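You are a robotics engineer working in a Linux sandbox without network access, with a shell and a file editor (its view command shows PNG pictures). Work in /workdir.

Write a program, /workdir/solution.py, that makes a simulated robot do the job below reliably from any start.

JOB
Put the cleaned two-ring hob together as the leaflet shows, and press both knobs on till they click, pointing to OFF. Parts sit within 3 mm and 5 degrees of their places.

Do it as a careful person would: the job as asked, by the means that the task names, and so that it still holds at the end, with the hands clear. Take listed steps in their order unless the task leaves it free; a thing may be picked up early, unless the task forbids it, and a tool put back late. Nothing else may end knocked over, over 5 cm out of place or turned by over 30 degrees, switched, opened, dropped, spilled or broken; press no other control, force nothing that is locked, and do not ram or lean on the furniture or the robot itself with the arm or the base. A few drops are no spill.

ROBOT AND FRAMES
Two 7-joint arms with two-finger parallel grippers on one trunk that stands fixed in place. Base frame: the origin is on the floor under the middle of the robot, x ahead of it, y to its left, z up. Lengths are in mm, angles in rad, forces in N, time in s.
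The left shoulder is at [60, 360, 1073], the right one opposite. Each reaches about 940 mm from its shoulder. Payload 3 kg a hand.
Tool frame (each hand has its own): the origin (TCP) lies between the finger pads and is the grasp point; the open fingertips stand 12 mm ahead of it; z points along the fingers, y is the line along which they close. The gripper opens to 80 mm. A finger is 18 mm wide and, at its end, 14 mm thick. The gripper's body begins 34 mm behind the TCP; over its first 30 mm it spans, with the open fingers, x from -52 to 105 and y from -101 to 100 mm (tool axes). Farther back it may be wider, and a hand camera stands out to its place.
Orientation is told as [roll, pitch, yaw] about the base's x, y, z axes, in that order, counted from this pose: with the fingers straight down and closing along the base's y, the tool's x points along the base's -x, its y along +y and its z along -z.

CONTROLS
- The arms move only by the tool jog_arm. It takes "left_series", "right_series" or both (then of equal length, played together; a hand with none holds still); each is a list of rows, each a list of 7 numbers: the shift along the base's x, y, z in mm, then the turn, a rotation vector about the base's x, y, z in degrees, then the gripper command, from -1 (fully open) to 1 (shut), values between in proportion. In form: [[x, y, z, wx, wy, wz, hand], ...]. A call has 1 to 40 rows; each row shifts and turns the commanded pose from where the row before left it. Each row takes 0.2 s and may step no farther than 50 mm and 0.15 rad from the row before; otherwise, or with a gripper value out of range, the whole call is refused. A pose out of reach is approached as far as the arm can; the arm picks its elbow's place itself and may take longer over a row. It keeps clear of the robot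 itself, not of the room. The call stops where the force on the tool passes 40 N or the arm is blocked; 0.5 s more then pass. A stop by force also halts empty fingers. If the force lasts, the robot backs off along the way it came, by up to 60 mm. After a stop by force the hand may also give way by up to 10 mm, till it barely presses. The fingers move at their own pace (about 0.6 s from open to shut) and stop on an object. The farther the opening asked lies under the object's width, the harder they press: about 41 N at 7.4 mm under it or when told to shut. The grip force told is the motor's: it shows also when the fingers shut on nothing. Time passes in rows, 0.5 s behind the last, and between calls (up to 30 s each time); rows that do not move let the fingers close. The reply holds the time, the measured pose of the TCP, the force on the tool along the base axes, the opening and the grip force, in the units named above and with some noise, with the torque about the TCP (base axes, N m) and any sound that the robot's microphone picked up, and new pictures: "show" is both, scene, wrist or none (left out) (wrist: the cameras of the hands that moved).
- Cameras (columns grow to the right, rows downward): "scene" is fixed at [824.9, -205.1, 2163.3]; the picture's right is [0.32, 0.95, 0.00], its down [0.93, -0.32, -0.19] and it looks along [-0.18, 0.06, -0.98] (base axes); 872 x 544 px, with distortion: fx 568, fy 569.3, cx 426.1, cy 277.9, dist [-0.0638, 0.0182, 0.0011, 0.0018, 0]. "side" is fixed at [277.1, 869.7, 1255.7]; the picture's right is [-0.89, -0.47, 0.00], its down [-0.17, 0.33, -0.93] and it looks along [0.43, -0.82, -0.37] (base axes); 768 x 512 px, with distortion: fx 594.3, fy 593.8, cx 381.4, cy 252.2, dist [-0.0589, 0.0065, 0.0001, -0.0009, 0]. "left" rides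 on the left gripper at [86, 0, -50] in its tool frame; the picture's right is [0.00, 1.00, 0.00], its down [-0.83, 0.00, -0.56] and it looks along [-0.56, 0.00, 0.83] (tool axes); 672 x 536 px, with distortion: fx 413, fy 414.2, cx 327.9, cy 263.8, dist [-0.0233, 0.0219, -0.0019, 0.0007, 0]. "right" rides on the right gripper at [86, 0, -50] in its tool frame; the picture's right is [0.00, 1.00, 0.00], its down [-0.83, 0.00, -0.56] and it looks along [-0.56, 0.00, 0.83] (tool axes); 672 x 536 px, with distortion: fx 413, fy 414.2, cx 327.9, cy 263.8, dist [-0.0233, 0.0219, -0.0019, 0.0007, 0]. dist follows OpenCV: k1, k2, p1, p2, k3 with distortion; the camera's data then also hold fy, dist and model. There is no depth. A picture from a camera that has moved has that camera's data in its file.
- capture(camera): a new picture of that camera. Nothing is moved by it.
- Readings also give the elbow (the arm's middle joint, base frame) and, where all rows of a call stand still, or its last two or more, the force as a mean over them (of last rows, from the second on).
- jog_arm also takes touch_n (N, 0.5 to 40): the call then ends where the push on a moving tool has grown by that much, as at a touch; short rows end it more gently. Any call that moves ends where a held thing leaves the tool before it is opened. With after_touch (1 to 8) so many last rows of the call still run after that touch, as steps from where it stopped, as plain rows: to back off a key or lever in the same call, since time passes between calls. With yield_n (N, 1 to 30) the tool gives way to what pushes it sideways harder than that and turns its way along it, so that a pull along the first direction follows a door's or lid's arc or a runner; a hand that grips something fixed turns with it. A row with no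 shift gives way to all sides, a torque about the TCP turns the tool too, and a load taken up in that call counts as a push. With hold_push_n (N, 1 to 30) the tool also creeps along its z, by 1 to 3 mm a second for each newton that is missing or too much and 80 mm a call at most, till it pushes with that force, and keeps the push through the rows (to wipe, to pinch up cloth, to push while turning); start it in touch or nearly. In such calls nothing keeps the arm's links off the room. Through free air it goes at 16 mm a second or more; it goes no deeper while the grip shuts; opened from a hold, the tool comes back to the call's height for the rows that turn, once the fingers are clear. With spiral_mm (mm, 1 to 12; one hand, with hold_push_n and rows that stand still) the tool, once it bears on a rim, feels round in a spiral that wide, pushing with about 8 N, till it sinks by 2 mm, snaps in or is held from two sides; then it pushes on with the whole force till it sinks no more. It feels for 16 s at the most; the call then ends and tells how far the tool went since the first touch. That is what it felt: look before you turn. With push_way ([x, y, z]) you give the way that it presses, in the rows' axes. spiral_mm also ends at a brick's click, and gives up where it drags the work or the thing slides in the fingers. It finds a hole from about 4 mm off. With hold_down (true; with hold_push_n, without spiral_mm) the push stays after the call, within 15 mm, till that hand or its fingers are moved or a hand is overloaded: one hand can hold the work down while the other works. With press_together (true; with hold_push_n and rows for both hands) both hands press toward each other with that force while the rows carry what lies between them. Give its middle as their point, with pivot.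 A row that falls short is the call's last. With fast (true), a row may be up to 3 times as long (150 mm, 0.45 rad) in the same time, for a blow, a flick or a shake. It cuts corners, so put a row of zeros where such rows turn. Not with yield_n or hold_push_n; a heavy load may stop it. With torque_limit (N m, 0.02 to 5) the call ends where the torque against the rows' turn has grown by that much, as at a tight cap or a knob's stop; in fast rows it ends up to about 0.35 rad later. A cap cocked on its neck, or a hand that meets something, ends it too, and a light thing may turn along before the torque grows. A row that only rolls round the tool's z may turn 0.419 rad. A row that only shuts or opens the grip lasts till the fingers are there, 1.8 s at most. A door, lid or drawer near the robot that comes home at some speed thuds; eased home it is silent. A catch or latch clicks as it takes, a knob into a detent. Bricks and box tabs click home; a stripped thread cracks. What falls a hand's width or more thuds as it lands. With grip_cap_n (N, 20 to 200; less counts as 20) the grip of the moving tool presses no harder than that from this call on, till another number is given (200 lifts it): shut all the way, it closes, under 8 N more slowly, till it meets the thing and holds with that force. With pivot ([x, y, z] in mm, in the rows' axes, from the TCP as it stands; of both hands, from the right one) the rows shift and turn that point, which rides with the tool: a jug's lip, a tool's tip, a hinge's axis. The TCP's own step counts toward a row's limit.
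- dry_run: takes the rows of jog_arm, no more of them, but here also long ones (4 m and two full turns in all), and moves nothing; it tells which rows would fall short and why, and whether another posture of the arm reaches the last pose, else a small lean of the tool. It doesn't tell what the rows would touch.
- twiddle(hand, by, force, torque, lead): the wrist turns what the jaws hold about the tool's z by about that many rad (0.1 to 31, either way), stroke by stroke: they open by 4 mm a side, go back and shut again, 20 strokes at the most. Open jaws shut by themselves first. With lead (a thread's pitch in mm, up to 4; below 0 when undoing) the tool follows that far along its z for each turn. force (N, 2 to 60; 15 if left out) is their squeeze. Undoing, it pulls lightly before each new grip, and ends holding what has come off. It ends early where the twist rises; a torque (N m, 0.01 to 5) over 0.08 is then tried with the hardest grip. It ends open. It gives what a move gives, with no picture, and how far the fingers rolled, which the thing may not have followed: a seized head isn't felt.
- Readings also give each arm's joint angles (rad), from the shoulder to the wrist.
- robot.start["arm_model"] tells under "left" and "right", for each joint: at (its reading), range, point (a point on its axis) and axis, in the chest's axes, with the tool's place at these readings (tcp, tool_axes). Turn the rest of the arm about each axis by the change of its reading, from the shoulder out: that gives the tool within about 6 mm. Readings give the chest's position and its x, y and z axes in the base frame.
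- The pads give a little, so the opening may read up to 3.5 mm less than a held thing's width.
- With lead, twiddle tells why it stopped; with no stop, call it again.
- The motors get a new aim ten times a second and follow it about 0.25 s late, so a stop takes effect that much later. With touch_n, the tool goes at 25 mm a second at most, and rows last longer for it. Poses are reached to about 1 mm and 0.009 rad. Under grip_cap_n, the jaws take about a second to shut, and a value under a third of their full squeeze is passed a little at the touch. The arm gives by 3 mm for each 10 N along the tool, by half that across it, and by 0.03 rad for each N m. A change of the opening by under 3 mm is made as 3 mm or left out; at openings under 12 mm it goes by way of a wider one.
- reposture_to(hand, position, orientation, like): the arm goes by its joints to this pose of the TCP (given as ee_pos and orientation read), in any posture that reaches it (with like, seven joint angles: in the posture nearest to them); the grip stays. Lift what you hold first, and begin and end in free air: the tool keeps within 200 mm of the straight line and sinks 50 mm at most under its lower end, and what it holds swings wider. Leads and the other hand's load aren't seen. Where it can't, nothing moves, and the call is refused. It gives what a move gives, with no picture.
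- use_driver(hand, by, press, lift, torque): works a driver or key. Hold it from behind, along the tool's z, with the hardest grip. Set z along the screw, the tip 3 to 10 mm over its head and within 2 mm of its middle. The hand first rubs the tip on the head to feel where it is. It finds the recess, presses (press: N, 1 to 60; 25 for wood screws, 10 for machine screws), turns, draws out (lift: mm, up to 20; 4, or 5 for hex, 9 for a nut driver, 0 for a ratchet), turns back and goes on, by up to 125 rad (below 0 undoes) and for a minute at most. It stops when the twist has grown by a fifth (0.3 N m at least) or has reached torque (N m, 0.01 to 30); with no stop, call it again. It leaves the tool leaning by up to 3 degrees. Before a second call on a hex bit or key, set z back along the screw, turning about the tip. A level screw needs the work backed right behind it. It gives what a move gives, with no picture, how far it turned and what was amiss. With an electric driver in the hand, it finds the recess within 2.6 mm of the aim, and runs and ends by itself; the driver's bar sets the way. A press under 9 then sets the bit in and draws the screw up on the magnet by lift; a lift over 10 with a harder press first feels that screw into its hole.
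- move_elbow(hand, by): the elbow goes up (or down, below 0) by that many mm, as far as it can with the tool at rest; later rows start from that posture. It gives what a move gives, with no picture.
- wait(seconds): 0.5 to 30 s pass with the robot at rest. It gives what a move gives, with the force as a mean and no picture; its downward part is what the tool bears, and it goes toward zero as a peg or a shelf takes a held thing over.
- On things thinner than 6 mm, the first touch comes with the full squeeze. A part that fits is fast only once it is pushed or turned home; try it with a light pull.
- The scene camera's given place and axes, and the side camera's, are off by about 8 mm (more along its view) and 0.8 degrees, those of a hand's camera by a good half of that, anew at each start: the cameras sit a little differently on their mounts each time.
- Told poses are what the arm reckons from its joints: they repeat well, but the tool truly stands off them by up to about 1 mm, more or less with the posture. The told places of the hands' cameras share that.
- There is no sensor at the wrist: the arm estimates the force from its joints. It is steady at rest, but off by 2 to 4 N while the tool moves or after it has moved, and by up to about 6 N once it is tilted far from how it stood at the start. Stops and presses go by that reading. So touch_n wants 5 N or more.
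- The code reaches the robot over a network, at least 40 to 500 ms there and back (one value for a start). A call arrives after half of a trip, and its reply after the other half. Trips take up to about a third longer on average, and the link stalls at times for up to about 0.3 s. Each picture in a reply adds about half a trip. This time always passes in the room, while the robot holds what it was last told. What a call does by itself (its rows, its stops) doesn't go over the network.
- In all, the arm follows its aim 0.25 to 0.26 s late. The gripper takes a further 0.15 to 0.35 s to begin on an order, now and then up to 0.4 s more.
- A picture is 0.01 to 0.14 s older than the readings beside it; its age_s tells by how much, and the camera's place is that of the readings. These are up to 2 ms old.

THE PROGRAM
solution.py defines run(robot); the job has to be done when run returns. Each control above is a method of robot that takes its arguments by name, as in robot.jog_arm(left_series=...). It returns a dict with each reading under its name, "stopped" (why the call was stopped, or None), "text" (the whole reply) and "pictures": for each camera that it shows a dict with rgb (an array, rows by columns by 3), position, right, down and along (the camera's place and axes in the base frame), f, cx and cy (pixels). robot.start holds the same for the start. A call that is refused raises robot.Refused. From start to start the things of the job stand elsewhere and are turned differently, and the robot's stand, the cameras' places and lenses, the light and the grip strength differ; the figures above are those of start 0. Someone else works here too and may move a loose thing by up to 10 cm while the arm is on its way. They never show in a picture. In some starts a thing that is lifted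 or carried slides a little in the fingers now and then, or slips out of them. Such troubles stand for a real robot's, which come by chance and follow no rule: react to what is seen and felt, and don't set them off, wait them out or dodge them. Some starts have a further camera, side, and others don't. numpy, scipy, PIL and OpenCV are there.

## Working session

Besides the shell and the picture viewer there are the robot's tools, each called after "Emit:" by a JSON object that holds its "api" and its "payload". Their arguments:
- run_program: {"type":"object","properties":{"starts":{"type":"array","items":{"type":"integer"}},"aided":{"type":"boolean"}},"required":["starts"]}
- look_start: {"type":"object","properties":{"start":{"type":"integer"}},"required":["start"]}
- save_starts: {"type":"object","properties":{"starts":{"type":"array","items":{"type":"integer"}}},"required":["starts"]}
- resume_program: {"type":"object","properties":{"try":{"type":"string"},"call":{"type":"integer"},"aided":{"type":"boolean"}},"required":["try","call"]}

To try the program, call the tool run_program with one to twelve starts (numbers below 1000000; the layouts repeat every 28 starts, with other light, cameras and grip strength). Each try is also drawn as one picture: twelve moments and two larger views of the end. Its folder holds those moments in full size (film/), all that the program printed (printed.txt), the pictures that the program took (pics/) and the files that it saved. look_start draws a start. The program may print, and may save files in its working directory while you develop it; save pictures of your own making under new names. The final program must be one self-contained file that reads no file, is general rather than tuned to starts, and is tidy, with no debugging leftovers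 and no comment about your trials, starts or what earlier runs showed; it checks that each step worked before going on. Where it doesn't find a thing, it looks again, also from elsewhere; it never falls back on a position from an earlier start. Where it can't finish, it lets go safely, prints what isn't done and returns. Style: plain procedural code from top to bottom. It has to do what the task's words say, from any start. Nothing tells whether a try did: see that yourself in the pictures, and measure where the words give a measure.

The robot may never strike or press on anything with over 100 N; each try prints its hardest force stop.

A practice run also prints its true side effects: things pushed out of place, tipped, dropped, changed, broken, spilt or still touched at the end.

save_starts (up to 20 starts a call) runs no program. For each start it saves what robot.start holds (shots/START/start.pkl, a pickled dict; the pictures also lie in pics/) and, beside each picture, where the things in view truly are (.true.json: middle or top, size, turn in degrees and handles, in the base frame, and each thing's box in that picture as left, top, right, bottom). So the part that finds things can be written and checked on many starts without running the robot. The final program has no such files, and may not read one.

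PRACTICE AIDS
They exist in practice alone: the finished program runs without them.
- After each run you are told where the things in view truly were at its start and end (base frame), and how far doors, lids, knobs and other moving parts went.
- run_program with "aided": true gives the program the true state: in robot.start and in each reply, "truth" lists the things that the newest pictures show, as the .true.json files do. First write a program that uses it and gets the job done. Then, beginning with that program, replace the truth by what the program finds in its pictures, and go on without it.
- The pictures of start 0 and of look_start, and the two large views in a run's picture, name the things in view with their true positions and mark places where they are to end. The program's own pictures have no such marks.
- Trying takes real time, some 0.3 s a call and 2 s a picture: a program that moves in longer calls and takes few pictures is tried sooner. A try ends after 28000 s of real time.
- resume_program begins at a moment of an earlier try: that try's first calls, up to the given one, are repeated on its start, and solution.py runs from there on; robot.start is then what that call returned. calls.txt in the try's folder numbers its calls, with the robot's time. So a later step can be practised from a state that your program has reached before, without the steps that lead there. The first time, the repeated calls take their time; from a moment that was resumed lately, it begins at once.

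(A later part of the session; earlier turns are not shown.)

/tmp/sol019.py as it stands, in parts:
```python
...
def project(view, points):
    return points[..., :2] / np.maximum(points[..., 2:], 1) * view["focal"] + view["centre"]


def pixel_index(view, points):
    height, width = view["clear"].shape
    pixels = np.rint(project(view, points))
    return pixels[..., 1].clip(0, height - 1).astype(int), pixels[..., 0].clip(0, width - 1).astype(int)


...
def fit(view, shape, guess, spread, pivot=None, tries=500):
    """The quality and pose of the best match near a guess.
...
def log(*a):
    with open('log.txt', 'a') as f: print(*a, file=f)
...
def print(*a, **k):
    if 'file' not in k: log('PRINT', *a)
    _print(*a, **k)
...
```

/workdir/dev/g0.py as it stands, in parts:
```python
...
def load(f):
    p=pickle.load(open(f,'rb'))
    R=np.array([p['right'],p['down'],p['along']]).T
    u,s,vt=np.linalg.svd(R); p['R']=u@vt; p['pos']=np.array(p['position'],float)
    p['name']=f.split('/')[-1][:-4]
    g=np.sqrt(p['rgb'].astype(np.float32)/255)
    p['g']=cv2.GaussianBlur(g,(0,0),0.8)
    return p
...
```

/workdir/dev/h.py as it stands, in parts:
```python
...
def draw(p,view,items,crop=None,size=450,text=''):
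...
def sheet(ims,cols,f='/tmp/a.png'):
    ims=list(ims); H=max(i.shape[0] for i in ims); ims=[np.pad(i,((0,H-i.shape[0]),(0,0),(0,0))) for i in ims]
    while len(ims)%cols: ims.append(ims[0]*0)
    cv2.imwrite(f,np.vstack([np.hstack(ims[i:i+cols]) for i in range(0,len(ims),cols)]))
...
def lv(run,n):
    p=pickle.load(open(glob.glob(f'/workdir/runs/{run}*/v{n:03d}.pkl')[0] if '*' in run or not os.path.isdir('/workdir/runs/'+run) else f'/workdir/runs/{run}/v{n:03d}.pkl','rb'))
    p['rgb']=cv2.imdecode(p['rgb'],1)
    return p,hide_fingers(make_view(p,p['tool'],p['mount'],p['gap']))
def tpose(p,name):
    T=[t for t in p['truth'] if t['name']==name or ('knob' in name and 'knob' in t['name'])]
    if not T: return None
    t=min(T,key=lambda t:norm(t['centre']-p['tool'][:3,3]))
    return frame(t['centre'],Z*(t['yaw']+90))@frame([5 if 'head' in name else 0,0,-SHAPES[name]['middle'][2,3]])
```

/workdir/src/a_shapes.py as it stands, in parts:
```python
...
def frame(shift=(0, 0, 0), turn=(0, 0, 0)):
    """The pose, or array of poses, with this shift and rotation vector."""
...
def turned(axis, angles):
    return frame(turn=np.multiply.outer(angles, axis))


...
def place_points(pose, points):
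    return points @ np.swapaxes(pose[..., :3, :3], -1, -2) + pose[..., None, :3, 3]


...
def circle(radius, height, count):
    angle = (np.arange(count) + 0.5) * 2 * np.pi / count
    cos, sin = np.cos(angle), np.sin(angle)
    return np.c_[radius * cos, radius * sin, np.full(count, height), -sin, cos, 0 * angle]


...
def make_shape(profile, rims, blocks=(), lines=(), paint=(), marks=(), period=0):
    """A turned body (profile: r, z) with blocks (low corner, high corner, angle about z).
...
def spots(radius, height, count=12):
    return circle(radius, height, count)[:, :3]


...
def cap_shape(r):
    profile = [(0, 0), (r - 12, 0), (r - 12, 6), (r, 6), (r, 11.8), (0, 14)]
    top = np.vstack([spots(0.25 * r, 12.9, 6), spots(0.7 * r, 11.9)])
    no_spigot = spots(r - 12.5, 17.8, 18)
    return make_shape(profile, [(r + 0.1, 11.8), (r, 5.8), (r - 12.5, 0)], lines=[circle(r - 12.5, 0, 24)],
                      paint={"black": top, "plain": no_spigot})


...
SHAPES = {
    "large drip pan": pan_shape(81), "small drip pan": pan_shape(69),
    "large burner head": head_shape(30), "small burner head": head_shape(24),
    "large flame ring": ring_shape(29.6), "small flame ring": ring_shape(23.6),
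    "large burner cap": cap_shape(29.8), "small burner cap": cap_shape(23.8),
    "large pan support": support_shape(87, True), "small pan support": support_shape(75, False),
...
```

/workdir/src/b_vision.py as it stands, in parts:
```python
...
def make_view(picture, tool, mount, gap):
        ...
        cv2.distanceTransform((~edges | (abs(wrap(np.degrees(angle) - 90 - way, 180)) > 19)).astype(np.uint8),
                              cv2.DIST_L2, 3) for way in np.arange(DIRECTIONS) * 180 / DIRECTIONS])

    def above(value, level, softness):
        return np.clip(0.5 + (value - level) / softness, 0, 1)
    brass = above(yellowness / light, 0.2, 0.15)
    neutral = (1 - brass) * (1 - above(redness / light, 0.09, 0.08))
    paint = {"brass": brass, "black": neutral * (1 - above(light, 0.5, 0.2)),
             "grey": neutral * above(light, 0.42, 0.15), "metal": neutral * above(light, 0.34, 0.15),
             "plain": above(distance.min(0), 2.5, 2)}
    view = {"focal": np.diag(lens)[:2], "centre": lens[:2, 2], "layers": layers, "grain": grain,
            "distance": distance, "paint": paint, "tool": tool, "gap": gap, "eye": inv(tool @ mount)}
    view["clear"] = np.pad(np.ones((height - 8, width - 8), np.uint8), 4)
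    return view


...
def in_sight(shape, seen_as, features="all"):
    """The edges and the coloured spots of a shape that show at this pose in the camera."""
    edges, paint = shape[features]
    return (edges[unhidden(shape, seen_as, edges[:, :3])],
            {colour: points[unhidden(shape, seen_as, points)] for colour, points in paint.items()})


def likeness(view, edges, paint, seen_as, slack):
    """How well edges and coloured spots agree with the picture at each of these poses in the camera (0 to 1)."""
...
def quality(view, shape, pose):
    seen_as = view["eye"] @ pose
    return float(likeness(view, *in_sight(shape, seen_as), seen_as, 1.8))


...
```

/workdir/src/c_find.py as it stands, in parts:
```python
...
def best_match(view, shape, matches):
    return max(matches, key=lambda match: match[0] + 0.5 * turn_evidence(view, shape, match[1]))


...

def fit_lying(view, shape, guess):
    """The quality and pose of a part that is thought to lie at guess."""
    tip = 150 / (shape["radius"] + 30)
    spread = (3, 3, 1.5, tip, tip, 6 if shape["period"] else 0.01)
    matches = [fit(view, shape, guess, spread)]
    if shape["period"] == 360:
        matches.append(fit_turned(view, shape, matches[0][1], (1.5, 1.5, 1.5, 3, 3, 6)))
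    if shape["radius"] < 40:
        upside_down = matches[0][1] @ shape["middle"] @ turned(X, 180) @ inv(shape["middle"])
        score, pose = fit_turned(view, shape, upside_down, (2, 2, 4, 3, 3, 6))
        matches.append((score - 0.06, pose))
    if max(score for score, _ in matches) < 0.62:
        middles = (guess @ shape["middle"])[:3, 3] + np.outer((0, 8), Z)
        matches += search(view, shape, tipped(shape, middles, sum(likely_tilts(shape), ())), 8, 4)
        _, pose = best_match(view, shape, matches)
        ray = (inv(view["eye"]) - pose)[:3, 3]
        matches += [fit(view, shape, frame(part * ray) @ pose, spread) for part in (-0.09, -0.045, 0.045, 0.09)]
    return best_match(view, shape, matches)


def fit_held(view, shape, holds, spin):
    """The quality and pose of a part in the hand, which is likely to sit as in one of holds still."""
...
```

```bash
cd /workdir; awk '/^== large burner head/,/^== small burner head/' runs/022_start78/log.txt | cut -c1-200; awk '/^== large burner cap/,/^== small burner cap/' runs/022_start78/log.txt | cut -c1-200
```

```text
== large burner head call 68 t 183.4 cpu 40
   pick plan ('right', '(861.3,-749.4,845.5 y-16.4 t33.5)', 70, 'set down', 'reach 712')
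   look v23 q0.76 (868.5,-745.8,820.3 y74.0 t0.2) moved [ 1.9  0.  -1.4]  ERR [0.1 0.4 0.3] dyaw -0 ttilt 0
   pick plan None
   pick plan None
   pick plan None
   pick plan None
PRINT large burner head: there was no room to grip the large burner head
  find_again large burner head (868.5,-745.8,820.3 y74.0 t0.2)
   look v25 q0.77 (869.0,-746.1,820.7 y74.2 t0.2) moved [ 0.3 -0.1 -0.8]  ERR [0.6 0.1 0.7] dyaw 0 ttilt 0
  found (869.0,-746.1,820.7 y74.2 t0.2) pics 24 25 cpu 2
   pick plan None
   pick plan None
   pick plan None
   pick plan None
PRINT large burner head: there was no room to grip the large burner head
  find_again large burner head (869.0,-746.1,820.7 y74.2 t0.2)
   look v27 q0.77 (868.4,-745.9,820.9 y74.5 t0.1) moved [-0.7  0.1 -0.1]  ERR [0.1 0.2 0.9] dyaw 1 ttilt 0
  found (868.4,-745.9,820.9 y74.5 t0.1) pics 26 27 cpu 2
   pick plan ('right', '(863.4,-749.8,844.7 y-15.5 t33.1)', 70, 'set down', 'reach 715')
   look v28 q0.74 (868.9,-746.1,820.4 y74.1 t0.1) moved [ 0.5 -0.2 -0.5]  ERR [0.6 0.1 0.4] dyaw 0 ttilt 0
   pick plan ('right', '(864.1,-749.4,844.2 y-18.0 t33.6)', 70, 'set down', 'reach 713')
      #84 r {'touch_n': 8} [ 863.8 -749.5  844.2] F [0.0, 0.8, 1.3] gap 80.0  []
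   hold v29 q0.81 gap 69.0 (870.4,-746.4,845.7 y74.6 t0.5) change [ 2.  -1.1  0.9] [ 0.4 -5.4  4.5]  ERR [ 2.2 -0.2  0.7] dyaw 1 ttilt 0
   put plan: set down (620.6,130.4,898.7 y60.1 t0.0) hand (613.7,129.3,922.1 y-32.8 t34.0)
   hold v30 q0.74 gap 68.8 (620.4,129.7,912.1 y59.2 t2.6) change [ 0.6  0.9 -0.7] [ 0.4 -2.4 -0.8]  ERR [ 0.7 -1.1 -0.1] dyaw 1 ttilt 2
   put plan: set down (620.6,130.4,898.8 y60.1 t0.9) hand (614.8,129.0,923.2 y-31.3 t34.0)
      #92 r {'touch_n': 6} [615.4 128.  922.4] F [-1.1, 0.4, 4.9] gap 68.8  []
   lowered to (614.8,129.0,923.2 y-31.3 t34.0) miss [ 0.6 -1.  -0.8] reach 654
      #96 reposture_to {'hand': 'right', 'position': [560.0, -420, 1130], 'orientation': [0, 0, 0], 'like': [0, 0.3, 0, 2, 0, 1.2, 0]} None
   pick plan ('left', '(621.5,129.2,923.0 y20.2 t1.0)', 60, 'seat', 'reach 526')
   look v31 q0.77 (620.3,129.2,897.4 y58.4 t0.6) moved [-0.8 -0.2 -0.7]  ERR [-0.4  0.  -0.6] dyaw -1 ttilt 0
   pick plan ('left', '(620.2,129.4,922.4 y18.4 t0.6)', 60, 'seat', 'reach 519')
      #100 l {'touch_n': 8} [620.1 129.3 922.2] F [0.1, 0.7, 1.9] gap 79.8  []
   hold v32 q0.74 gap 59.0 (620.5,129.1,921.4 y59.5 t0.8) change [ 0.3 -0.1 -0.4] [-0.2 -0.1  1.3]  ERR [-0.2 -0.  -1.5] dyaw 0 ttilt 0
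   hold v33 q0.72 gap 58.8 (729.5,48.4,927.6 y2.3 t1.2) change [ 0.4 -0.2 -0.4] [-0.6 -1.1  2.4]  ERR [ 0.2 -0.6 -1.5] dyaw 0 ttilt 1
      #107 l {'touch_n': 6} [729.1  49.1 928.5] F [-0.5, 0.1, 5.4] gap 58.8  []
   lowered to (729.0,49.3,929.0 y-44.0 t1.5) miss [ 0.1 -0.2 -0.5] reach 658
   look v34 q0.77 (729.2,48.4,902.7 y-0.6 t0.6) moved [-0.  -0.7 -0.1]  ERR [ 0.1 -0.5 -1.4] dyaw 0 ttilt 0
   seat True (0.0,-0.9,-0.6 y-0.4 t0.6)
== small burner head call 112 t 283.2 cpu 47
== large burner cap call 177 t 427.0 cpu 53
   pick plan ('left', '(910.7,483.5,838.9 y15.4 t27.0)', 60, 'seat', 'reach 693')
   look v50 q0.75 (914.6,484.9,822.2 y-0.0 t0.7) moved [-0.5  1.   1. ]  ERR [ 0.5 -0.1 -0.9] dyaw 0 ttilt 0
   pick plan ('left', '(911.3,484.1,840.2 y15.0 t27.7)', 60, 'seat', 'reach 693')
      #182 l {'touch_n': 8} [911.6 483.9 839.8] F [0.2, 0.3, 1.0] gap 80.0  []
   hold v51 q0.68 gap 59.0 (912.2,484.1,848.2 y-0.0 t1.7) change [-2.6 -0.6  1.3] [ 0.  -1.1 -0.2]  ERR [-2.  -0.9  0.1] dyaw 0 ttilt 0
   hold v52 q0.71 gap 59.0 (726.6,49.5,951.9 y-15.3 t0.5) change [-2.4 -0.8  0.4] [-0.2  0.7  0. ]  ERR [-4.3  0.5  0.8] dyaw 0 ttilt 2
      #189 l {'touch_n': 6} [731.2  49.1 957.6] F [1.0, 0.4, -0.5] gap 59.0 stopped in row 5 (left hand): the force on the tool changed by as much as was asked; the commanded pose now li []
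      #190 l {'touch_n': 8} [731.4  49.2 956.9] F [0.5, 0.3, 0.3] gap 59.0 stopped in row 6 (left hand): the force on the tool changed by as much as was asked; the commanded pose now li []
   lowered to (731.2,49.1,950.6 y-0.1 t26.6) miss [0.2 0.1 6.3] reach 577
      #191 l {'hold_push_n': 8, 'spiral_mm': 3} [731.4  49.2 954.3] F [-2.1, 0.0, 6.6] gap 59.0  []
PRINT large burner cap: the large burner cap does not go down into its place
      SHORT #192 left goal (731.4,49.2,979.3 y-2.6 t26.2) now (732.2,50.8,974.4 y-3.6 t26.2) q [0.89, 0.572, -0.494, 1.742, 0.086, 0.478, 0.389] elbow [237.0, 204.1, 1299.1] reach 580 ["left joints al
   hold v53 q0.61 gap 59.0 (730.4,51.3,957.9 y-18.4 t4.1) change [ 0.4 -0.  -0.2] [-1.1  3.4 -0. ]  ERR [-3.1  0.1 -0.1] dyaw 0 ttilt 5
   hold v54 q0.61 gap 59.0 (729.4,49.0,951.3 y-15.0 t0.7) change [ 0.6  0.1 -0.2] [-0.1  0.4  0. ]  ERR [-2.5 -0.   0.2] dyaw 0 ttilt 1
      #197 l {'touch_n': 6} [729.4  49.  955. ] F [0.2, 0.3, -0.9] gap 59.0 stopped in row 7 (left hand): the force on the tool changed by as much as was asked; the commanded pose now li []
      #198 l {'touch_n': 8} [729.2  49.5 954.9] F [-0.4, 0.3, -0.6] gap 59.0 stopped in row 6 (left hand): the force on the tool changed by as much as was asked; the commanded pose now li []
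   lowered to (729.1,49.3,951.1 y-0.1 t30.5) miss [0.1 0.2 3.8] reach 566
      #199 l {'hold_push_n': 8, 'spiral_mm': 3} [731.9  49.6 954.1] F [-4.5, 0.2, 5.1] gap 58.8  []
   look v55 q0.89 (729.3,49.2,933.9 y-18.9 t0.4) moved [-2.7 -0.9 -3.4]  ERR [ 0.2 -0.7 -1.1] dyaw 0 ttilt 0
   seat True (0.1,0.0,-0.4 y-18.7 t0.4)
== small burner cap call 204 t 514.1 cpu 55
```

```bash
cd /workdir; export OMP_NUM_THREADS=1; rm -f /tmp/a.png; cat > /tmp/t1.py <<'E'
exec(open('/workdir/dev/h.py').read())
ims=[]
for run,n in (('022_start68',48),('022_start68',54),('022_start68',55),('022_start68',56),('022_start68',59),('022_start76',76)):
    p,v=lv(run,n); ims.append(draw(p,v,[],size=600,text=str(n)))
sheet(ims,3)
E
python /tmp/t1.py; cat dev/t_cap.py
```

```text
exec(open('/workdir/dev/h.py').read())
import re
R=[]
for r in sys.argv[1:]:
  for f in sorted(glob.glob(f'/workdir/runs/{r}*/log.txt')):
    run=f.split('/')[-2]; name=None
    for l in open(f):
        if l.startswith('=='): name=l[3:l.index(' call')].replace('flip ','')
        if 'find_again' in l: name=l.split('find_again ')[1].split(' (')[0]
        m=re.match(r'\s+(look) v(\d+) q([\d.]+).*ERR \[(.*?)\] dyaw (\S+) ttilt (\d+)',l)
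        if m and 'cap' in name and max(abs(float(x)) for x in m[4].split())<15 and (int(m[6])<5 or int(m[6])>175):
            p,v=lv(run,int(m[2])); T=tpose(p,name); sh=SHAPES[name]; flip=sh['middle']@turned(X,180)@inv(sh['middle'])
            a=fit(v,sh,T,(3,3,1.5,2.5,2.5,.01)); b=fit_turned(v,sh,a[1]@flip,(2,2,4,3,3,6))
            ea,eb=turn_evidence(v,sh,a[1]),turn_evidence(v,sh,b[1]); inverted=int(m[6])>90
            d=b[0]+.5*eb-a[0]-.5*ea
            R.append((inverted,d))
            if inverted or d>-.1: print(run,m[2],name,m[6],'up %.2f %.2f down %.2f %.2f  d %.2f'%(a[0],ea,b[0],eb,d),((b[1]@sh['middle'])-(T@sh['middle']))[:3,3])
R=np.array(R); print('upright',np.percentile(R[R[:,0]==0,1],[0,50,90,100]),(R[:,0]==0).sum(),'inverted',np.percentile(R[R[:,0]==1,1],[0,10,50,100]))
```

View /tmp/a.png

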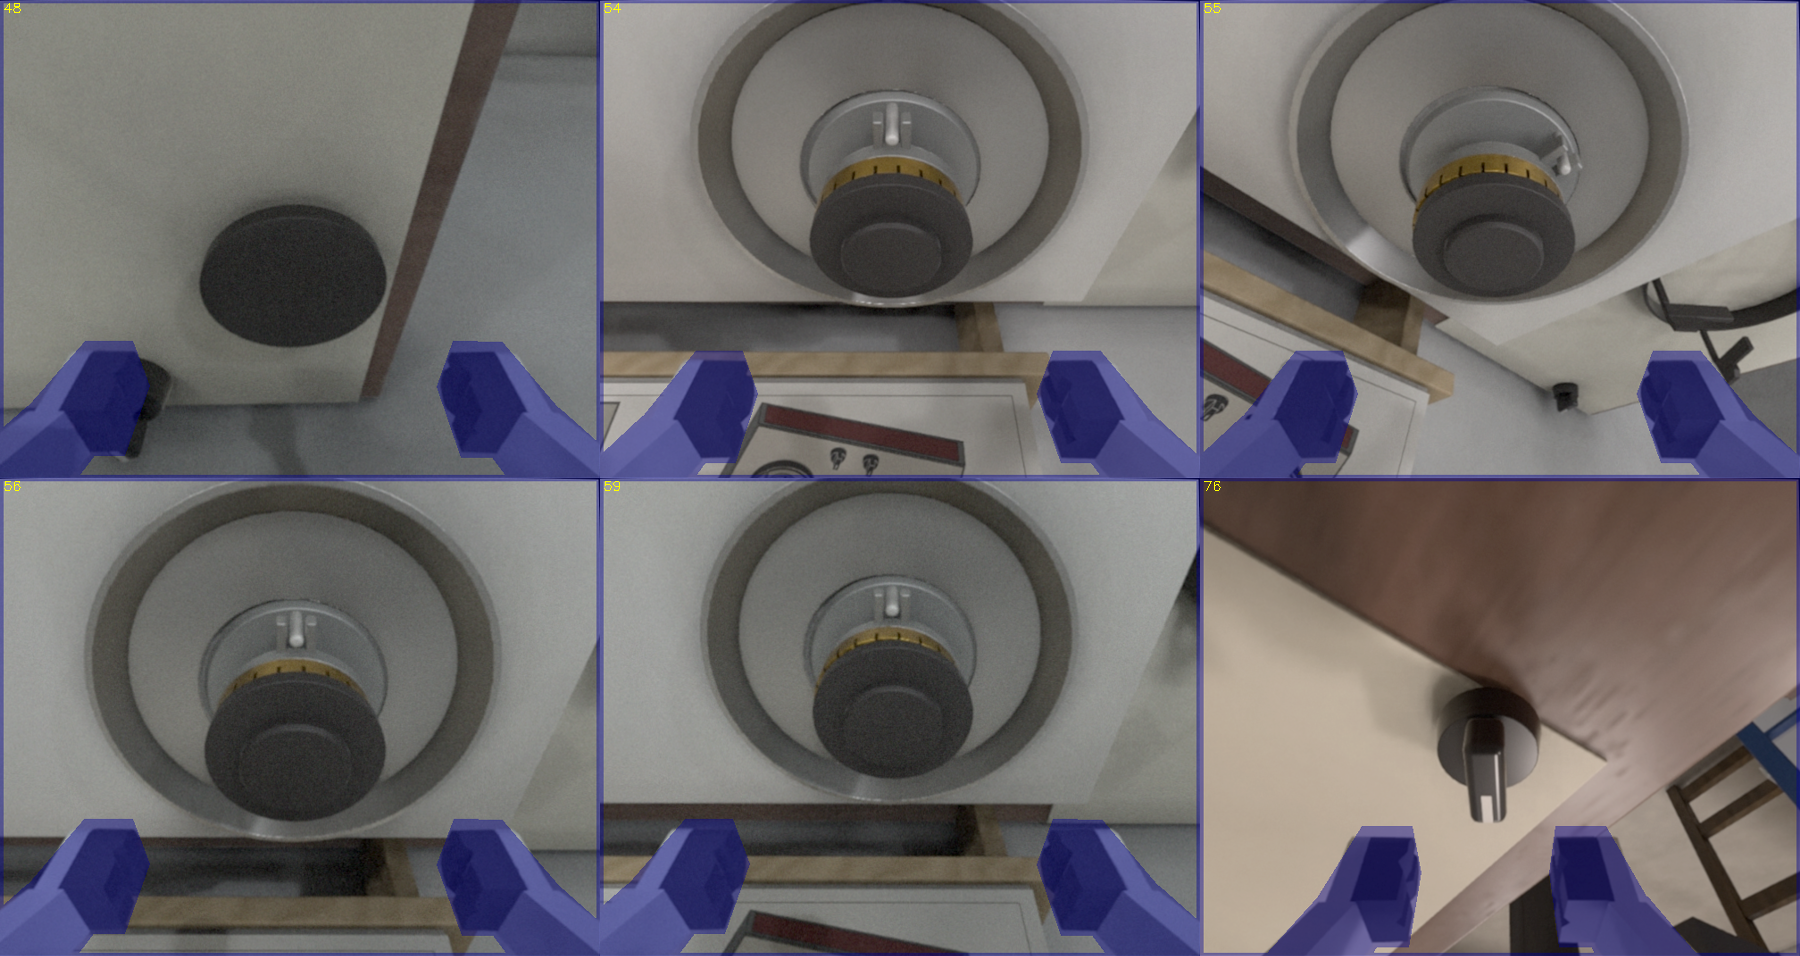

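```bash
cd /workdir; export OMP_NUM_THREADS=1; cat > dev/t_cap2.py <<'E'
exec(open('/workdir/dev/h.py').read())
import re
D=[]
for f in sorted(glob.glob('/workdir/runs/0*/log.txt')):
    run=f.split('/')[-2]; name=''
    if run<'011': continue
    for l in open(f):
        if l.startswith('=='): name=l[3:l.index(' call')].replace('flip ','')
        if 'find_again' in l: name=l.split('find_again ')[1].split(' (')[0].split(' False')[0]
        m=re.match(r'\s+(look) v(\d+) q([\d.]+).*ERR \[(.*?)\] dyaw (\S+) ttilt (\d+)',l)
        if m and 'cap' in name and max(abs(float(x)) for x in m[4].split())<15 and (int(m[6])<8 or int(m[6])>170):
            try: p,v=lv(run,int(m[2]))
            except Exception as e: continue
            T=tpose(p,name); sh=SHAPES[name]; inverted=int(m[6])>90
            if inverted: T=frame(-3.6*Z)@T
            a=fit(v,dict(sh,all=(sh['round'][0],{'black':sh['round'][1]['black']})),T,(3,3,1.5,2.5,2.5,.01))
            uv=project(v,place_points(v['eye']@a[1],np.array([[0,0,10.]])))[0]
            small={k:v[k] for k in ('focal','centre','eye','grain')}; small['layers']=v['layers'][...,:1].astype(np.float16); small['clear']=v['clear']
            D.append((run,int(m[2]),name,inverted,a[0],a[1],small))
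pickle.dump(D,open('/tmp/caps.pkl','wb')); print(len(D),sum(d[3] for d in D))
E
time python dev/t_cap2.py
```

```text
168 18
real	0m24.952s
user	0m24.983s
sys	0m0.508s
```

```bash
cd /workdir; export OMP_NUM_THREADS=1; rm -f /tmp/a.png; cat > dev/t_cap3.py <<'E'
exec(open('/workdir/dev/h.py').read())
D=pickle.load(open('/tmp/caps.pkl','rb'))
def spigot_contrast(view, shape, pose):
    radii = shape["radius"] - 12.3 + np.arange(-3, 3.1, 0.4)
    rings = np.stack([spots(radius, 17.7, 96) for radius in radii])
    pixels = project(view, place_points(view["eye"] @ pose, rings)).astype(np.float32)
    light = cv2.remap(view["layers"][..., 0].astype(np.float32), pixels, None, cv2.INTER_LINEAR)
    clear = view["clear"][pixel_index(view, place_points(view["eye"] @ pose, rings))].all(0)
    slope = (light[2:] - light[:-2]) * clear
    slope = slope - np.median(slope, axis=0)*0
    sect = slope.reshape(len(slope), 8, 12).mean(2)
    sect = sect - np.median(sect, axis=0)
    noise = np.std(np.diff(slope,axis=1))/np.sqrt(2*12)
    return np.sort(abs(sect).max(0)), noise
R=[]
for run,n,name,inverted,q,P,v in D:
    s,noise=spigot_contrast(v,SHAPES[name],P); R.append((inverted,s[-2],s[-3],s[-4],noise,q))
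R=np.array(R)*[1,1e3,1e3,1e3,1e3,1]
for i in np.argsort(-R[:,2])[:34]: print(D[i][:4],R[i,1:],'%.0f'%norm((D[i][6]['eye']@D[i][5])[:3,3]))
print([ (D[i][:2],R[i]) for i in range(len(D)) if D[i][3] and R[i,2]<np.sort(R[:,2])[-34]])
E
python dev/t_cap3.py
```

```text
('017_start3', 81, 'large burner cap', True) [60.23 49.68 44.7   2.19  0.92] 129
('017_start3', 32, 'large burner cap', True) [50.32 49.02 40.21  1.82  0.9 ] 155
('022_start70', 48, 'large burner cap', True) [39.54 36.41 22.23  1.16  0.88] 145
('022_start68', 54, 'large burner cap', True) [47.05 35.62 25.48  1.97  0.85] 145
('022_start70', 50, 'large burner cap', True) [41.39 33.81 26.92  2.62  0.88] 136
('022_start68', 55, 'large burner cap', True) [45.39 33.47 32.    1.84  0.9 ] 146
('015_start5', 55, 'small burner cap', True) [38.14 32.93 15.19  1.57  0.9 ] 139
('017_start3', 33, 'large burner cap', True) [38.41 32.4  27.39  1.3   0.91] 215
('022_start70', 49, 'large burner cap', True) [39.88 30.44 26.27  1.24  0.89] 145
('017_start3', 89, 'small burner cap', True) [45.98 27.   18.66  1.27  0.92] 155
('017_start3', 90, 'small burner cap', True) [33.01 25.95 24.78  1.73  0.93] 129
('017_start3', 80, 'large burner cap', True) [48.16 24.67 18.02  1.58  0.91] 164
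('022_start68', 56, 'large burner cap', True) [42.3  23.85 20.46  3.15  0.85] 133
('017_start3', 93, 'small burner cap', True) [58.42 23.6  19.29  1.52  0.91] 140
('012_start27', 43, 'large burner cap', False) [30.51 22.71 12.51  2.93  0.91] 119
('015_start5', 58, 'small burner cap', True) [53.88 22.06 20.08  1.12  0.9 ] 140
('017_start3', 31, 'large burner cap', True) [49.5  20.31 18.58  1.56  0.91] 156
('022_start68', 59, 'large burner cap', True) [41.45 17.68 17.2   2.75  0.82] 148
('017_start3', 34, 'large burner cap', True) [25.74 10.36 10.27  0.64  0.87] 316
('019_start43', 68, 'small burner cap', False) [11.28 10.24 10.03  2.54  0.91] 138
('019_start43', 71, 'small burner cap', False) [9.09 8.89 7.15 2.24 0.89] 140
('015_start10', 48, 'small burner cap', False) [15.92  8.87  2.32  0.56  0.95] 124
('022_start68', 48, 'large burner cap', False) [15.2   8.84  7.47  3.48  0.87] 129
('022_start74', 46, 'large burner cap', False) [9.86 8.06 7.71 2.8  0.9 ] 134
('019_start24', 55, 'large burner cap', False) [81.49  7.84  7.13  2.39  0.92] 128
('019_start24', 62, 'large burner cap', False) [8.49 7.8  6.83 1.44 0.54] 267
('012_start2', 50, 'small burner cap', False) [8.81 7.66 6.47 1.65 0.89] 139
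('019_start43', 67, 'small burner cap', False) [8.33 7.31 5.01 1.95 0.89] 156
('012_start2', 47, 'small burner cap', False) [8.45 7.08 7.   2.29 0.93] 132
('019_start43', 65, 'small burner cap', False) [7.65 6.98 6.25 1.99 0.9 ] 139
('022_start72', 50, 'small burner cap', False) [7.24 6.84 6.6  1.81 0.94] 140
('022_start72', 53, 'small burner cap', False) [6.98 6.71 5.85 1.9  0.88] 139
('018_start16', 72, 'large burner cap', False) [7.76 6.63 5.84 2.53 0.93] 122
('018_start12', 59, 'large burner cap', False) [8.34 6.46 6.07 2.52 0.94] 134
[]
```

```bash
cd /workdir; export OMP_NUM_THREADS=1; rm -f /tmp/a.png; cat >> dev/t_cap3.py <<'E'
ims=[]
for i in np.argsort(-R[:,2])[:28]:
    run,n,name,inverted,q,P,v=D[i]; r=SHAPES[name]['radius']
    cam=inv(v['eye']@P)[:3,3]; P2=P@turned(Z,np.degrees(np.arctan2(cam[1],cam[0]))-180)
    rings=np.stack([spots(x,17.7,400) for x in r-12.3+np.arange(-6,6,.15)])
    im=cv2.remap(v['layers'][...,0].astype(np.float32),project(v,place_points(v['eye']@P2,rings)).astype(np.float32),None,cv2.INTER_LINEAR)
    im=np.clip(128+(im-np.median(im))*1500,0,255).astype(np.uint8); im=cv2.cvtColor(im,cv2.COLOR_GRAY2BGR)
    cv2.putText(im,'%s %d %s'%(run,n,inverted),(2,12),0,.4,(0,255,255),1); ims.append(np.pad(im,((2,2),(2,2),(0,0))))
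sheet(ims,4)
E
python dev/t_cap3.py >/dev/null
```

```text
(no output)
```

View /tmp/a.png

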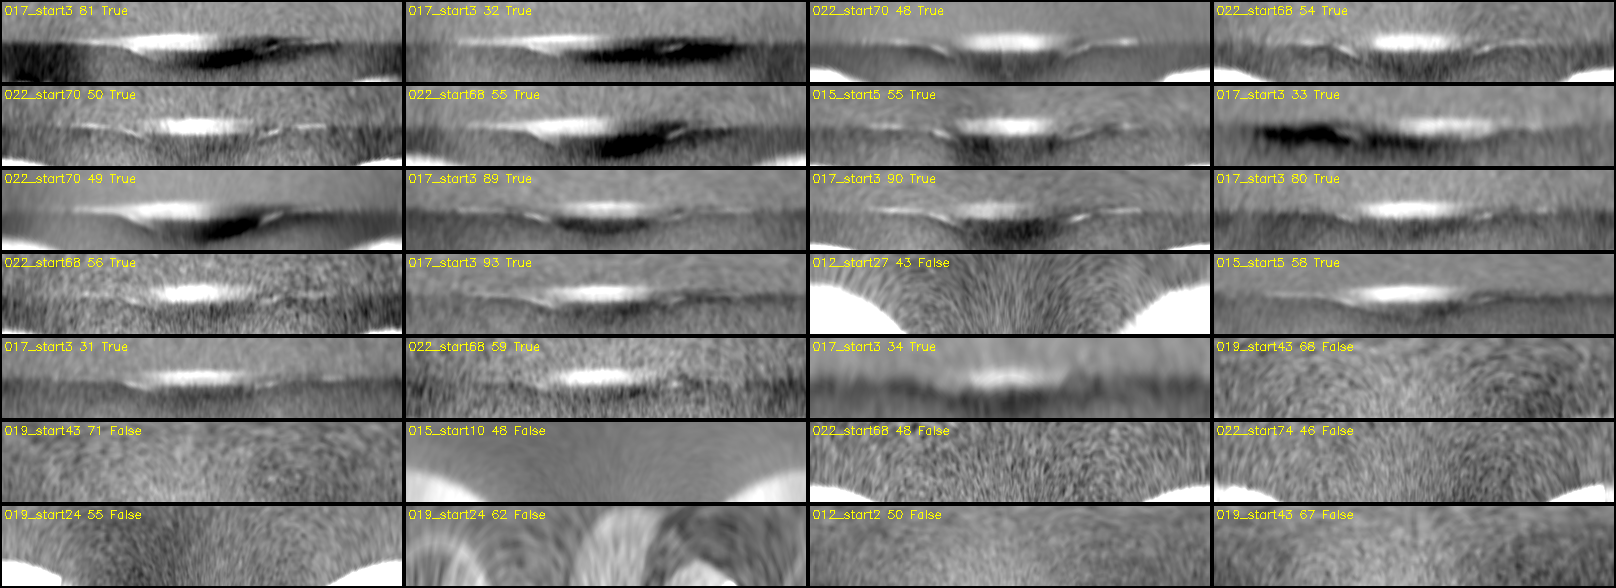

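```bash
cd /workdir; export OMP_NUM_THREADS=1; cat > dev/t_cap3.py <<'E'
exec(open('/workdir/dev/h.py').read())
D=pickle.load(open('/tmp/caps.pkl','rb'))
def spigot_step(view, shape, pose):
    toward = inv(view["eye"] @ pose)[:3, 3]
    angles = np.arctan2(toward[1], toward[0]) + np.linspace(-0.5, 0.5, 40)
    radii = shape["radius"] - 12 + np.arange(-3, 4.1, 0.5)
    arcs = radii[:, None, None] * np.c_[np.cos(angles), np.sin(angles), 0 * angles] + 17.6 * Z
    light = view["layers"][..., 0][pixel_index(view, place_points(view["eye"] @ pose, arcs))].astype(float)
    return np.median(light[:-4] - light[4:], axis=1).max()
R=np.array([(inverted,1e3*spigot_step(v,SHAPES[name],P),q) for run,n,name,inverted,q,P,v in D])
for i in np.argsort(-R[:,1])[:30]: print(D[i][:4],R[i,1:],'%.0f'%norm((D[i][6]['eye']@D[i][5])[:3,3]))
E
python dev/t_cap3.py
```

```text
('022_start68', 56, 'large burner cap', True) [112.18   0.85] 133
('017_start3', 81, 'large burner cap', True) [112.06   0.92] 129
('022_start68', 54, 'large burner cap', True) [112.06   0.85] 145
('022_start68', 55, 'large burner cap', True) [109.13   0.9 ] 146
('017_start3', 93, 'small burner cap', True) [107.54   0.91] 140
('022_start70', 48, 'large burner cap', True) [106.69   0.88] 145
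('017_start3', 80, 'large burner cap', True) [106.45   0.91] 164
('015_start5', 55, 'small burner cap', True) [105.71   0.9 ] 139
('022_start68', 59, 'large burner cap', True) [105.35   0.82] 148
('022_start70', 50, 'large burner cap', True) [105.22   0.88] 136
('017_start3', 31, 'large burner cap', True) [104.74   0.91] 156
('022_start70', 49, 'large burner cap', True) [104.61   0.89] 145
('015_start5', 58, 'small burner cap', True) [100.83   0.9 ] 140
('017_start3', 33, 'large burner cap', True) [99.    0.91] 215
('017_start3', 89, 'small burner cap', True) [98.63  0.92] 155
('017_start3', 32, 'large burner cap', True) [94.36  0.9 ] 155
('017_start3', 90, 'small burner cap', True) [79.96  0.93] 129
('017_start3', 34, 'large burner cap', True) [79.22  0.87] 316
('019_start43', 67, 'small burner cap', False) [6.35 0.89] 156
('022_start70', 42, 'large burner cap', False) [6.35 0.93] 132
('019_start40', 73, 'large burner cap', False) [5.86 0.93] 129
('022_start72', 50, 'small burner cap', False) [5.62 0.94] 140
('019_start24', 55, 'large burner cap', False) [5.13 0.92] 128
('019_start40', 74, 'large burner cap', False) [5.13 0.91] 128
('019_start43', 65, 'small burner cap', False) [5.13 0.9 ] 139
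('015_start3', 44, 'large burner cap', False) [5.   0.96] 130
('022_start74', 46, 'large burner cap', False) [5.  0.9] 134
('022_start74', 49, 'large burner cap', False) [5.   0.87] 148
('019_start43', 68, 'small burner cap', False) [4.88 0.91] 138
('019_start48', 67, 'large burner cap', False) [4.76 0.91] 161
```

```bash
cd /workdir; export OMP_NUM_THREADS=1; rm -f /tmp/a.png; cat > /tmp/sub.py <<'E'
def sub(f,a,b):
    f='/workdir/src/'+f; s=open(f).read(); assert s.count(a)==1,(f,a,s.count(a)); open(f,'w').write(s.replace(a,b))
E
python - <<'E'
exec(open('/tmp/sub.py').read())
sub('a_shapes.py','''    top = np.vstack([spots(0.25 * r, 12.9, 6), spots(0.7 * r, 11.9)])
    no_spigot = spots(r - 12.5, 17.8, 18)
    return make_shape(profile, [(r + 0.1, 11.8), (r, 5.8), (r - 12.5, 0)], lines=[circle(r - 12.5, 0, 24)],
                      paint={"black": top, "plain": no_spigot})
''','''    faces = np.vstack([spots(0.25 * r, 12.9, 6), spots(0.7 * r, 11.9), spots(0.25 * r, 0.3, 6), spots(r - 4, 6.3)])
    shape = make_shape(profile, [(r + 0.1, 11.8), (r, 5.8), (r - 12.5, 0)], paint={"black": faces})
    return dict(shape, spigot=r - 12)
''')
sub('b_vision.py','''             "grey": neutral * above(light, 0.42, 0.15), "metal": neutral * above(light, 0.34, 0.15),
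             "plain": above(distance.min(0), 2.5, 2)}''','''             "grey": neutral * above(light, 0.42, 0.15), "metal": neutral * above(light, 0.34, 0.15)}''')
sub('c_find.py','''def fit_lying(view, shape, guess):''','''def with_side_told(view, shape, pose):
    """The pose of a cap, whose rim looks the same either way up; upside down, its spigot shows as a dark step."""
    over = frame(17.6 * Z, 180 * X)
    pose = pose @ over if inv(view["eye"] @ pose)[2, 3] < 0 else pose
    camera = inv(view["eye"] @ pose)[:3, 3]
    angles = np.arctan2(camera[1], camera[0]) + np.linspace(-0.5, 0.5, 40)
    radii = shape["spigot"] + np.arange(-3, 4.1, 0.5)
    arcs = radii[:, None, None] * np.c_[np.cos(angles), np.sin(angles), 0 * angles] + 17.6 * Z
    light = view["layers"][..., 0][pixel_index(view, place_points(view["eye"] @ pose, arcs))]
    return pose @ over if np.median(light[:-4] - light[4:], axis=1).max() > 0.03 else pose


def fit_lying(view, shape, guess):''')
sub('c_find.py','''        matches += [fit(view, shape, frame(part * ray) @ pose, spread) for part in (-0.09, -0.045, 0.045, 0.09)]
    return best_match(view, shape, matches)
''','''        matches += [fit(view, shape, frame(part * ray) @ pose, spread) for part in (-0.09, -0.045, 0.045, 0.09)]
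    score, pose = best_match(view, shape, matches)
    return score, with_side_told(view, shape, pose) if "spigot" in shape else pose
''')
E
grep -h "look v" runs/02[0-9]*/log.txt runs/01[89]*/log.txt | awk '{t=$0; sub(/.* t/,"",t)} {match($0,/ t[0-9.]+\)/); a=substr($0,RSTART+2,RLENGTH-3)+0; b=$NF+0; if ($0~/ttilt/ && (a-b>40||b-a>40)) print}' | cut -c1-160
cat > /tmp/t1.py <<'E'
exec(open('/workdir/dev/h.py').read())
ims=[]
for run,n in (('022_start76',76),('022_start76',70),('022_start76',75),('022_start76',123)):
    p,v=lv(run,n); sh=SHAPES['right knob']; T=tpose(p,'right knob'); s,P=fit(v,sh,T,(1,1,1,1,1,2))
    e,pt=in_sight(sh,v['eye']@P); print(n,s,likeness(v,e,{},v['eye']@P,1.8),{c:v['paint'][c][pixel_index(v,place_points(v['eye']@P,x))] for c,x in pt.items()})
    ims.append(draw(p,v,[(sh,P)],crop=1,size=400,text=str(n)))
for run,n in (('022_start78',51),('022_start78',52),('022_start78',53),('022_start78',54)):
    p,v=lv(run,n); sh=SHAPES['large burner cap']; s,P=fit_held(v,sh,[p['held'][2]],1); T=tpose(p,'large burner cap'); print(n,s,(P-T)[:3,3],fit(v,sh,T,(1,1,1,2,2,.01))[0],quality(v,sh,T))
    ims.append(draw(p,v,[(sh,P)],crop=1,size=400,text=str(n)))
sheet(ims,4)
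E
python /tmp/t1.py
```

```text
   look v18 q0.24 (843.4,322.7,841.6 y-175.5 t163.9) moved [-10.9  21.8  18.3]  ERR [  4.6 -28.1   1.2] dyaw 0 ttilt 0
   look v48 q0.63 (846.9,499.2,840.5 y135.5 t179.8) moved [ 0.7  0.9 18.6]  ERR [-0.1  0.2  3.5] dyaw 0 ttilt 0
   look v56 q0.63 (727.7,49.5,936.3 y90.0 t0.3) moved [ -0.7   0.7 -19.1]  ERR [-0.3 -0.5 -4.7] dyaw 0 ttilt 180
   look v59 q0.62 (729.2,50.2,936.0 y90.0 t0.7) moved [ 0.2 -0.1 -0.6]  ERR [ 0.2  0.1 -5. ] dyaw 0 ttilt 180
   look v42 q0.72 (797.1,442.3,840.8 y157.6 t179.8) moved [ 0.1  0.1 19.2]  ERR [ 0.1 -0.7  3.8] dyaw 0 ttilt 0
   look v116 q0.53 (617.8,-688.2,827.0 y128.5 t82.1) moved [17.9 -9.  11.4]  ERR [ 3.4 -8.8 -8.1] dyaw 3 ttilt 0
   look v48 q0.03 (805.8,418.0,836.9 y-23.4 t97.3) moved [22.1 29.6 15.6]  ERR [120.   31.7   6. ] dyaw 0 ttilt 0
   look v44 q0.28 (703.5,514.5,831.9 y-176.5 t72.0) moved [ 7.6  6.5 10.8]  ERR [86.4 76.3  2.7] dyaw 0 ttilt 0
   look v45 q0.65 (829.2,-127.5,965.1 y-36.8 t151.1) moved [15.3  3.8 24.7]  ERR [ 225.4 -216.5   40.8] dyaw -47 ttilt 42
   look v49 q0.70 (862.9,-212.0,946.3 y-25.1 t149.3) moved [21.7  3.7 17.5]  ERR [ 259.2 -301.9   21.8] dyaw -35 ttilt 42
   look v51 q0.69 (862.7,-217.1,946.4 y-21.1 t149.4) moved [20.  -2.2 19.1]  ERR [ 259.1 -307.3   21.8] dyaw -31 ttilt 42
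   look v55 q0.68 (862.9,-209.5,946.1 y-23.9 t149.3) moved [16.4  5.5 19.7]  ERR [ 259.3 -299.5   21.6] dyaw -34 ttilt 42
   look v57 q0.62 (861.7,-28.8,947.2 y-24.5 t150.2) moved [24.4  1.2 19.2]  ERR [ 258.2 -118.7   22.7] dyaw -34 ttilt 42
   look v59 q0.69 (864.1,-214.5,945.6 y-36.6 t149.3) moved [17.1  4.1 19.6]  ERR [ 259.8 -303.5   21.4] dyaw -47 ttilt 42
   look v103 q0.83 (745.5,-447.5,823.7 y-0.0 t0.1) moved [-0.1 -1.1 -0.7]  ERR [ 0.5 -0.5  0.3] dyaw 0 ttilt 180
   look v104 q0.70 (745.4,-447.5,823.6 y-0.0 t0.1) moved [-0.1 -0.1 -0.1]  ERR [ 0.4 -0.5  0.2] dyaw 0 ttilt 180
   look v107 q0.86 (729.4,50.3,964.7 y0.0 t0.1) moved [ 0.1  0.2 -0.3]  ERR [-0.6 -0.7  0.3] dyaw 0 ttilt 180
   look v111 q0.63 (818.1,25.8,1006.1 y172.6 t142.6) moved [ 2.2 21.  31.6]  ERR [240.7 603.1 157.7] dyaw 75 ttilt 0
   look v115 q0.64 (847.6,-146.1,1002.6 y53.5 t156.5) moved [-3.4  4.4 -3. ]  ERR [284.4 429.  152.5] dyaw -45 ttilt 0
   look v117 q0.73 (850.0,-146.2,1001.5 y-99.1 t157.3) moved [-2.8  1.7 -1.9]  ERR [286.6 428.9 151.3] dyaw 163 ttilt 0
   look v119 q0.86 (860.8,-214.5,996.1 y-56.3 t115.4) moved [ 4.8 -4.2 -7.3]  ERR [304.1 364.7 153. ] dyaw -154 ttilt 0
   look v122 q0.29 (530.0,-257.6,845.9 y-2.2 t125.3) moved [ 10.9 -12.9  -5.9]  ERR [-27.4 316.4   0.6] dyaw -100 ttilt 0
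   look v123 q0.44 (703.3,-207.1,932.8 y-140.6 t139.2) moved [-28.5  19.    5.9]  ERR [143.2 365.2  85. ] dyaw 121 ttilt 0
   look v124 q0.63 (690.6,-347.7,853.2 y-160.2 t66.2) moved [ -1.7 -16.    1.8]  ERR [121.6 240.4  22. ] dyaw 102 ttilt 0
   look v127 q0.40 (851.8,-303.4,973.9 y31.0 t88.6) moved [ 2.4 10.6 20.6]  ERR [281.  285.9 137.3] dyaw -67 ttilt 0
   look v128 q0.68 (710.4,-266.4,924.6 y-28.8 t57.4) moved [12.1 21.4 16.2]  ERR [149.9 300.1  95.3] dyaw -127 ttilt 0
   look v129 q0.49 (689.1,-272.8,926.5 y-114.3 t75.3) moved [-21.3  -6.5   1.9]  ERR [127.9 313.6  93.2] dyaw 148 ttilt 0
   look v135 q0.72 (849.5,-146.4,1001.8 y91.6 t156.3) moved [-4.4  1.9 -0.1]  ERR [286.3 428.6 151.6] dyaw -6 ttilt 0
   look v137 q0.91 (858.2,-144.5,998.0 y133.5 t123.1) moved [ 2.9  3.7 -4.3]  ERR [301.1 428.8 153.2] dyaw 35 ttilt 0
   look v139 q0.57 (864.3,-9.6,997.6 y24.2 t164.0) moved [30.  18.  31.1]  ERR [299.1 566.4 146.8] dyaw -74 ttilt 0
   look v43 q0.37 (664.4,-282.9,902.9 y171.8 t63.0) moved [-26.7   9.9   2.4]  ERR [ 69.8 191.3  62.5] dyaw -39 ttilt 166
   look v46 q0.64 (676.3,-301.0,929.0 y84.2 t75.5) moved [-16.5   1.   14.3]  ERR [ 69.8 152.2  83.5] dyaw -127 ttilt 166
   look v49 q0.75 (829.4,-189.8,940.3 y-87.8 t30.8) moved [-1.1 -1.9  0.1]  ERR [229.9 282.2 107.5] dyaw 61 ttilt 166
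   look v51 q0.64 (844.8,-195.3,931.8 y113.4 t46.2) moved [-0.9 -0.5  1.2]  ERR [249.6 267.   95.3] dyaw -98 ttilt 166
   look v53 q0.70 (844.3,-215.5,928.7 y-101.2 t40.9) moved [ 0.7 -2.3 -0.4]  ERR [247.6 256.   94.1] dyaw 48 ttilt 166
   look v55 q0.64 (848.0,-210.5,927.5 y-32.7 t25.7) moved [ 0.8  1.1 -0.7]  ERR [243.9 259.1  97.1] dyaw 116 ttilt 166
   look v57 q0.72 (845.9,-189.9,926.2 y-87.7 t41.4) moved [ 2.2  1.7 -2.8]  ERR [248.3 282.1  92. ] dyaw 61 ttilt 166
   look v59 q0.72 (843.9,-189.9,929.3 y88.2 t40.3) moved [-1.8  5.   0.2]  ERR [246.2 272.2  95.4] dyaw -123 ttilt 166
   look v61 q0.74 (844.0,-196.1,928.1 y-94.1 t42.2) moved [-2.5  0.2 -1. ]  ERR [247.  275.9  93.4] dyaw 55 ttilt 166
   look v63 q0.62 (848.3,-216.2,926.5 y43.3 t26.6) moved [ 1.1 -2.4 -2. ]  ERR [244.9 247.9  95.9] dyaw -168 ttilt 166
   look v65 q0.73 (846.4,-214.8,927.2 y-96.9 t41.2) moved [ 0.2 -0.6 -1.4]  ERR [249.4 256.7  92.7] dyaw 52 ttilt 166
   look v42 q0.69 (834.1,-168.8,937.6 y-83.6 t41.4) moved [-1.3  2.2  2.5]  ERR [ 252.3 -204.8   36.8] dyaw -85 ttilt 0
   look v44 q0.68 (864.3,-206.6,945.4 y-21.3 t149.6) moved [19.4  3.3 19.2]  ERR [ 271.7 -245.8   20.9] dyaw -22 ttilt 0
   look v52 q0.62 (854.6,23.0,949.7 y-37.3 t152.2) moved [18.8 -0.2 27.9]  ERR [262.1 -15.   25.3] dyaw -38 ttilt 0
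   look v54 q0.75 (835.3,-178.0,936.2 y104.7 t41.2) moved [-0.2  5.3  1.1]  ERR [ 254.8 -223.8   34.1] dyaw 104 ttilt 0
   look v56 q0.72 (862.5,-203.1,946.3 y-36.7 t149.2) moved [20.1  0.4 17.8]  ERR [ 269.3 -241.1   22.1] dyaw -38 ttilt 0
   look v49 q0.64 (927.1,403.7,861.9 y-41.2 t149.5) moved [34.5  8.7 41. ]  ERR [271.7  59.   12.8] dyaw -107 ttilt 42
   look v55 q0.53 (671.2,335.2,837.6 y25.7 t117.8) moved [ 19.3 -23.   11.4]  ERR [ 8.5 -7.3 -5.4] dyaw -40 ttilt 42
   look v56 q0.52 (665.1,340.0,849.1 y22.8 t131.2) moved [ 22.1 -17.7  12.7]  ERR [ 3.8 -4.2  3.5] dyaw -43 ttilt 42
   look v115 q0.11 (730.5,-530.8,833.2 y126.0 t121.1) moved [19.4 16.6 12.5]  ERR [ 29.6 101.5 -11.2] dyaw -148 ttilt 0
   look v116 q0.06 (722.3,-559.1,852.5 y-76.8 t140.5) moved [ 10.4 -11.5  32.9]  ERR [14.6 67.4  4.4] dyaw 9 ttilt 0
   look v117 q0.06 (708.2,-574.2,858.3 y-157.4 t141.3) moved [ 12.5 -32.1  19. ]  ERR [ 3.7 62.7 10.1] dyaw -71 ttilt 0
   look v118 q0.08 (718.2,-560.0,863.0 y-68.9 t141.3) moved [ 24.4 -16.   11.4]  ERR [10.4 66.7 14.8] dyaw 17 ttilt 0
   look v119 q0.09 (706.5,-532.1,841.3 y118.9 t120.2) moved [ 7.8 13.8 -7.4]  ERR [  5.8 100.4  -2.9] dyaw -155 ttilt 0
   look v120 q0.09 (715.9,-583.2,844.0 y-161.0 t139.3) moved [ 17.7 -39.8  -2.3]  ERR [11.7 54.  -3.9] dyaw -75 ttilt 0
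   look v44 q0.42 (645.6,348.2,850.8 y-21.8 t104.8) moved [ 8.2 -6.3 -4.7]  ERR [-1.  -8.1  8.3] dyaw -68 ttilt 42
   look v44 q0.40 (608.1,396.0,853.8 y-30.7 t139.7) moved [ -0.7 -21.3  26.6]  ERR [-0.1 -4.5  6.3] dyaw -68 ttilt 42
   look v47 q0.57 (618.9,401.9,825.5 y90.1 t90.1) moved [ 10.5 -15.7  -1.8]  ERR [  1.6  -9.1 -10.1] dyaw 53 ttilt 42
   look v42 q0.08 (713.7,533.5,836.5 y8.1 t135.6) moved [26.  31.8 16.6]  ERR [108.   28.1  -2. ] dyaw 0 ttilt 0
   look v65 q0.41 (760.0,297.9,849.9 y55.5 t160.5) moved [-23.  -19.1  26.8]  ERR [-45.7 -63.7  13.4] dyaw 0 ttilt 0
76 0.39772573051268056 0.8188470778131629 {'black': array([0., 0., 0.], dtype=float32), 'grey': array([1., 1., 1., 1.], dtype=float32)}
70 0.5332806309100026 0.8115139823413262 {'black': array([0., 0., 1.], dtype=float32), 'grey': array([1., 1., 1., 1.], dtype=float32)}
75 0.7197226806267277 0.8139512330298052 {'black': array([0.94, 1.  , 1.  , 1.  , 0.  ], dtype=float32), 'grey': array([1., 1., 1., 1.], dtype=float32)}
123 0.422794032116908 0.7046567033945215 {'black': array([0., 0., 0., 1.], dtype=float32), 'grey': array([1., 1., 1., 1.], dtype=float32)}
51 0.7212874828703302 [-0.91 -0.67  0.07] 0.7545190701368335 0.37485515025966326
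52 0.7903622102625515 [-3.16  0.41  0.69] 0.7584070835157983 0.6309621633892074
53 0.7170223284760158 [-4.94  0.68  0.44] 0.7159883463301066 0.34627218627056044
54 0.7429640853937675 [-3.61 -0.05  0.57] 0.7470827199991993 0.6110938438395899
```

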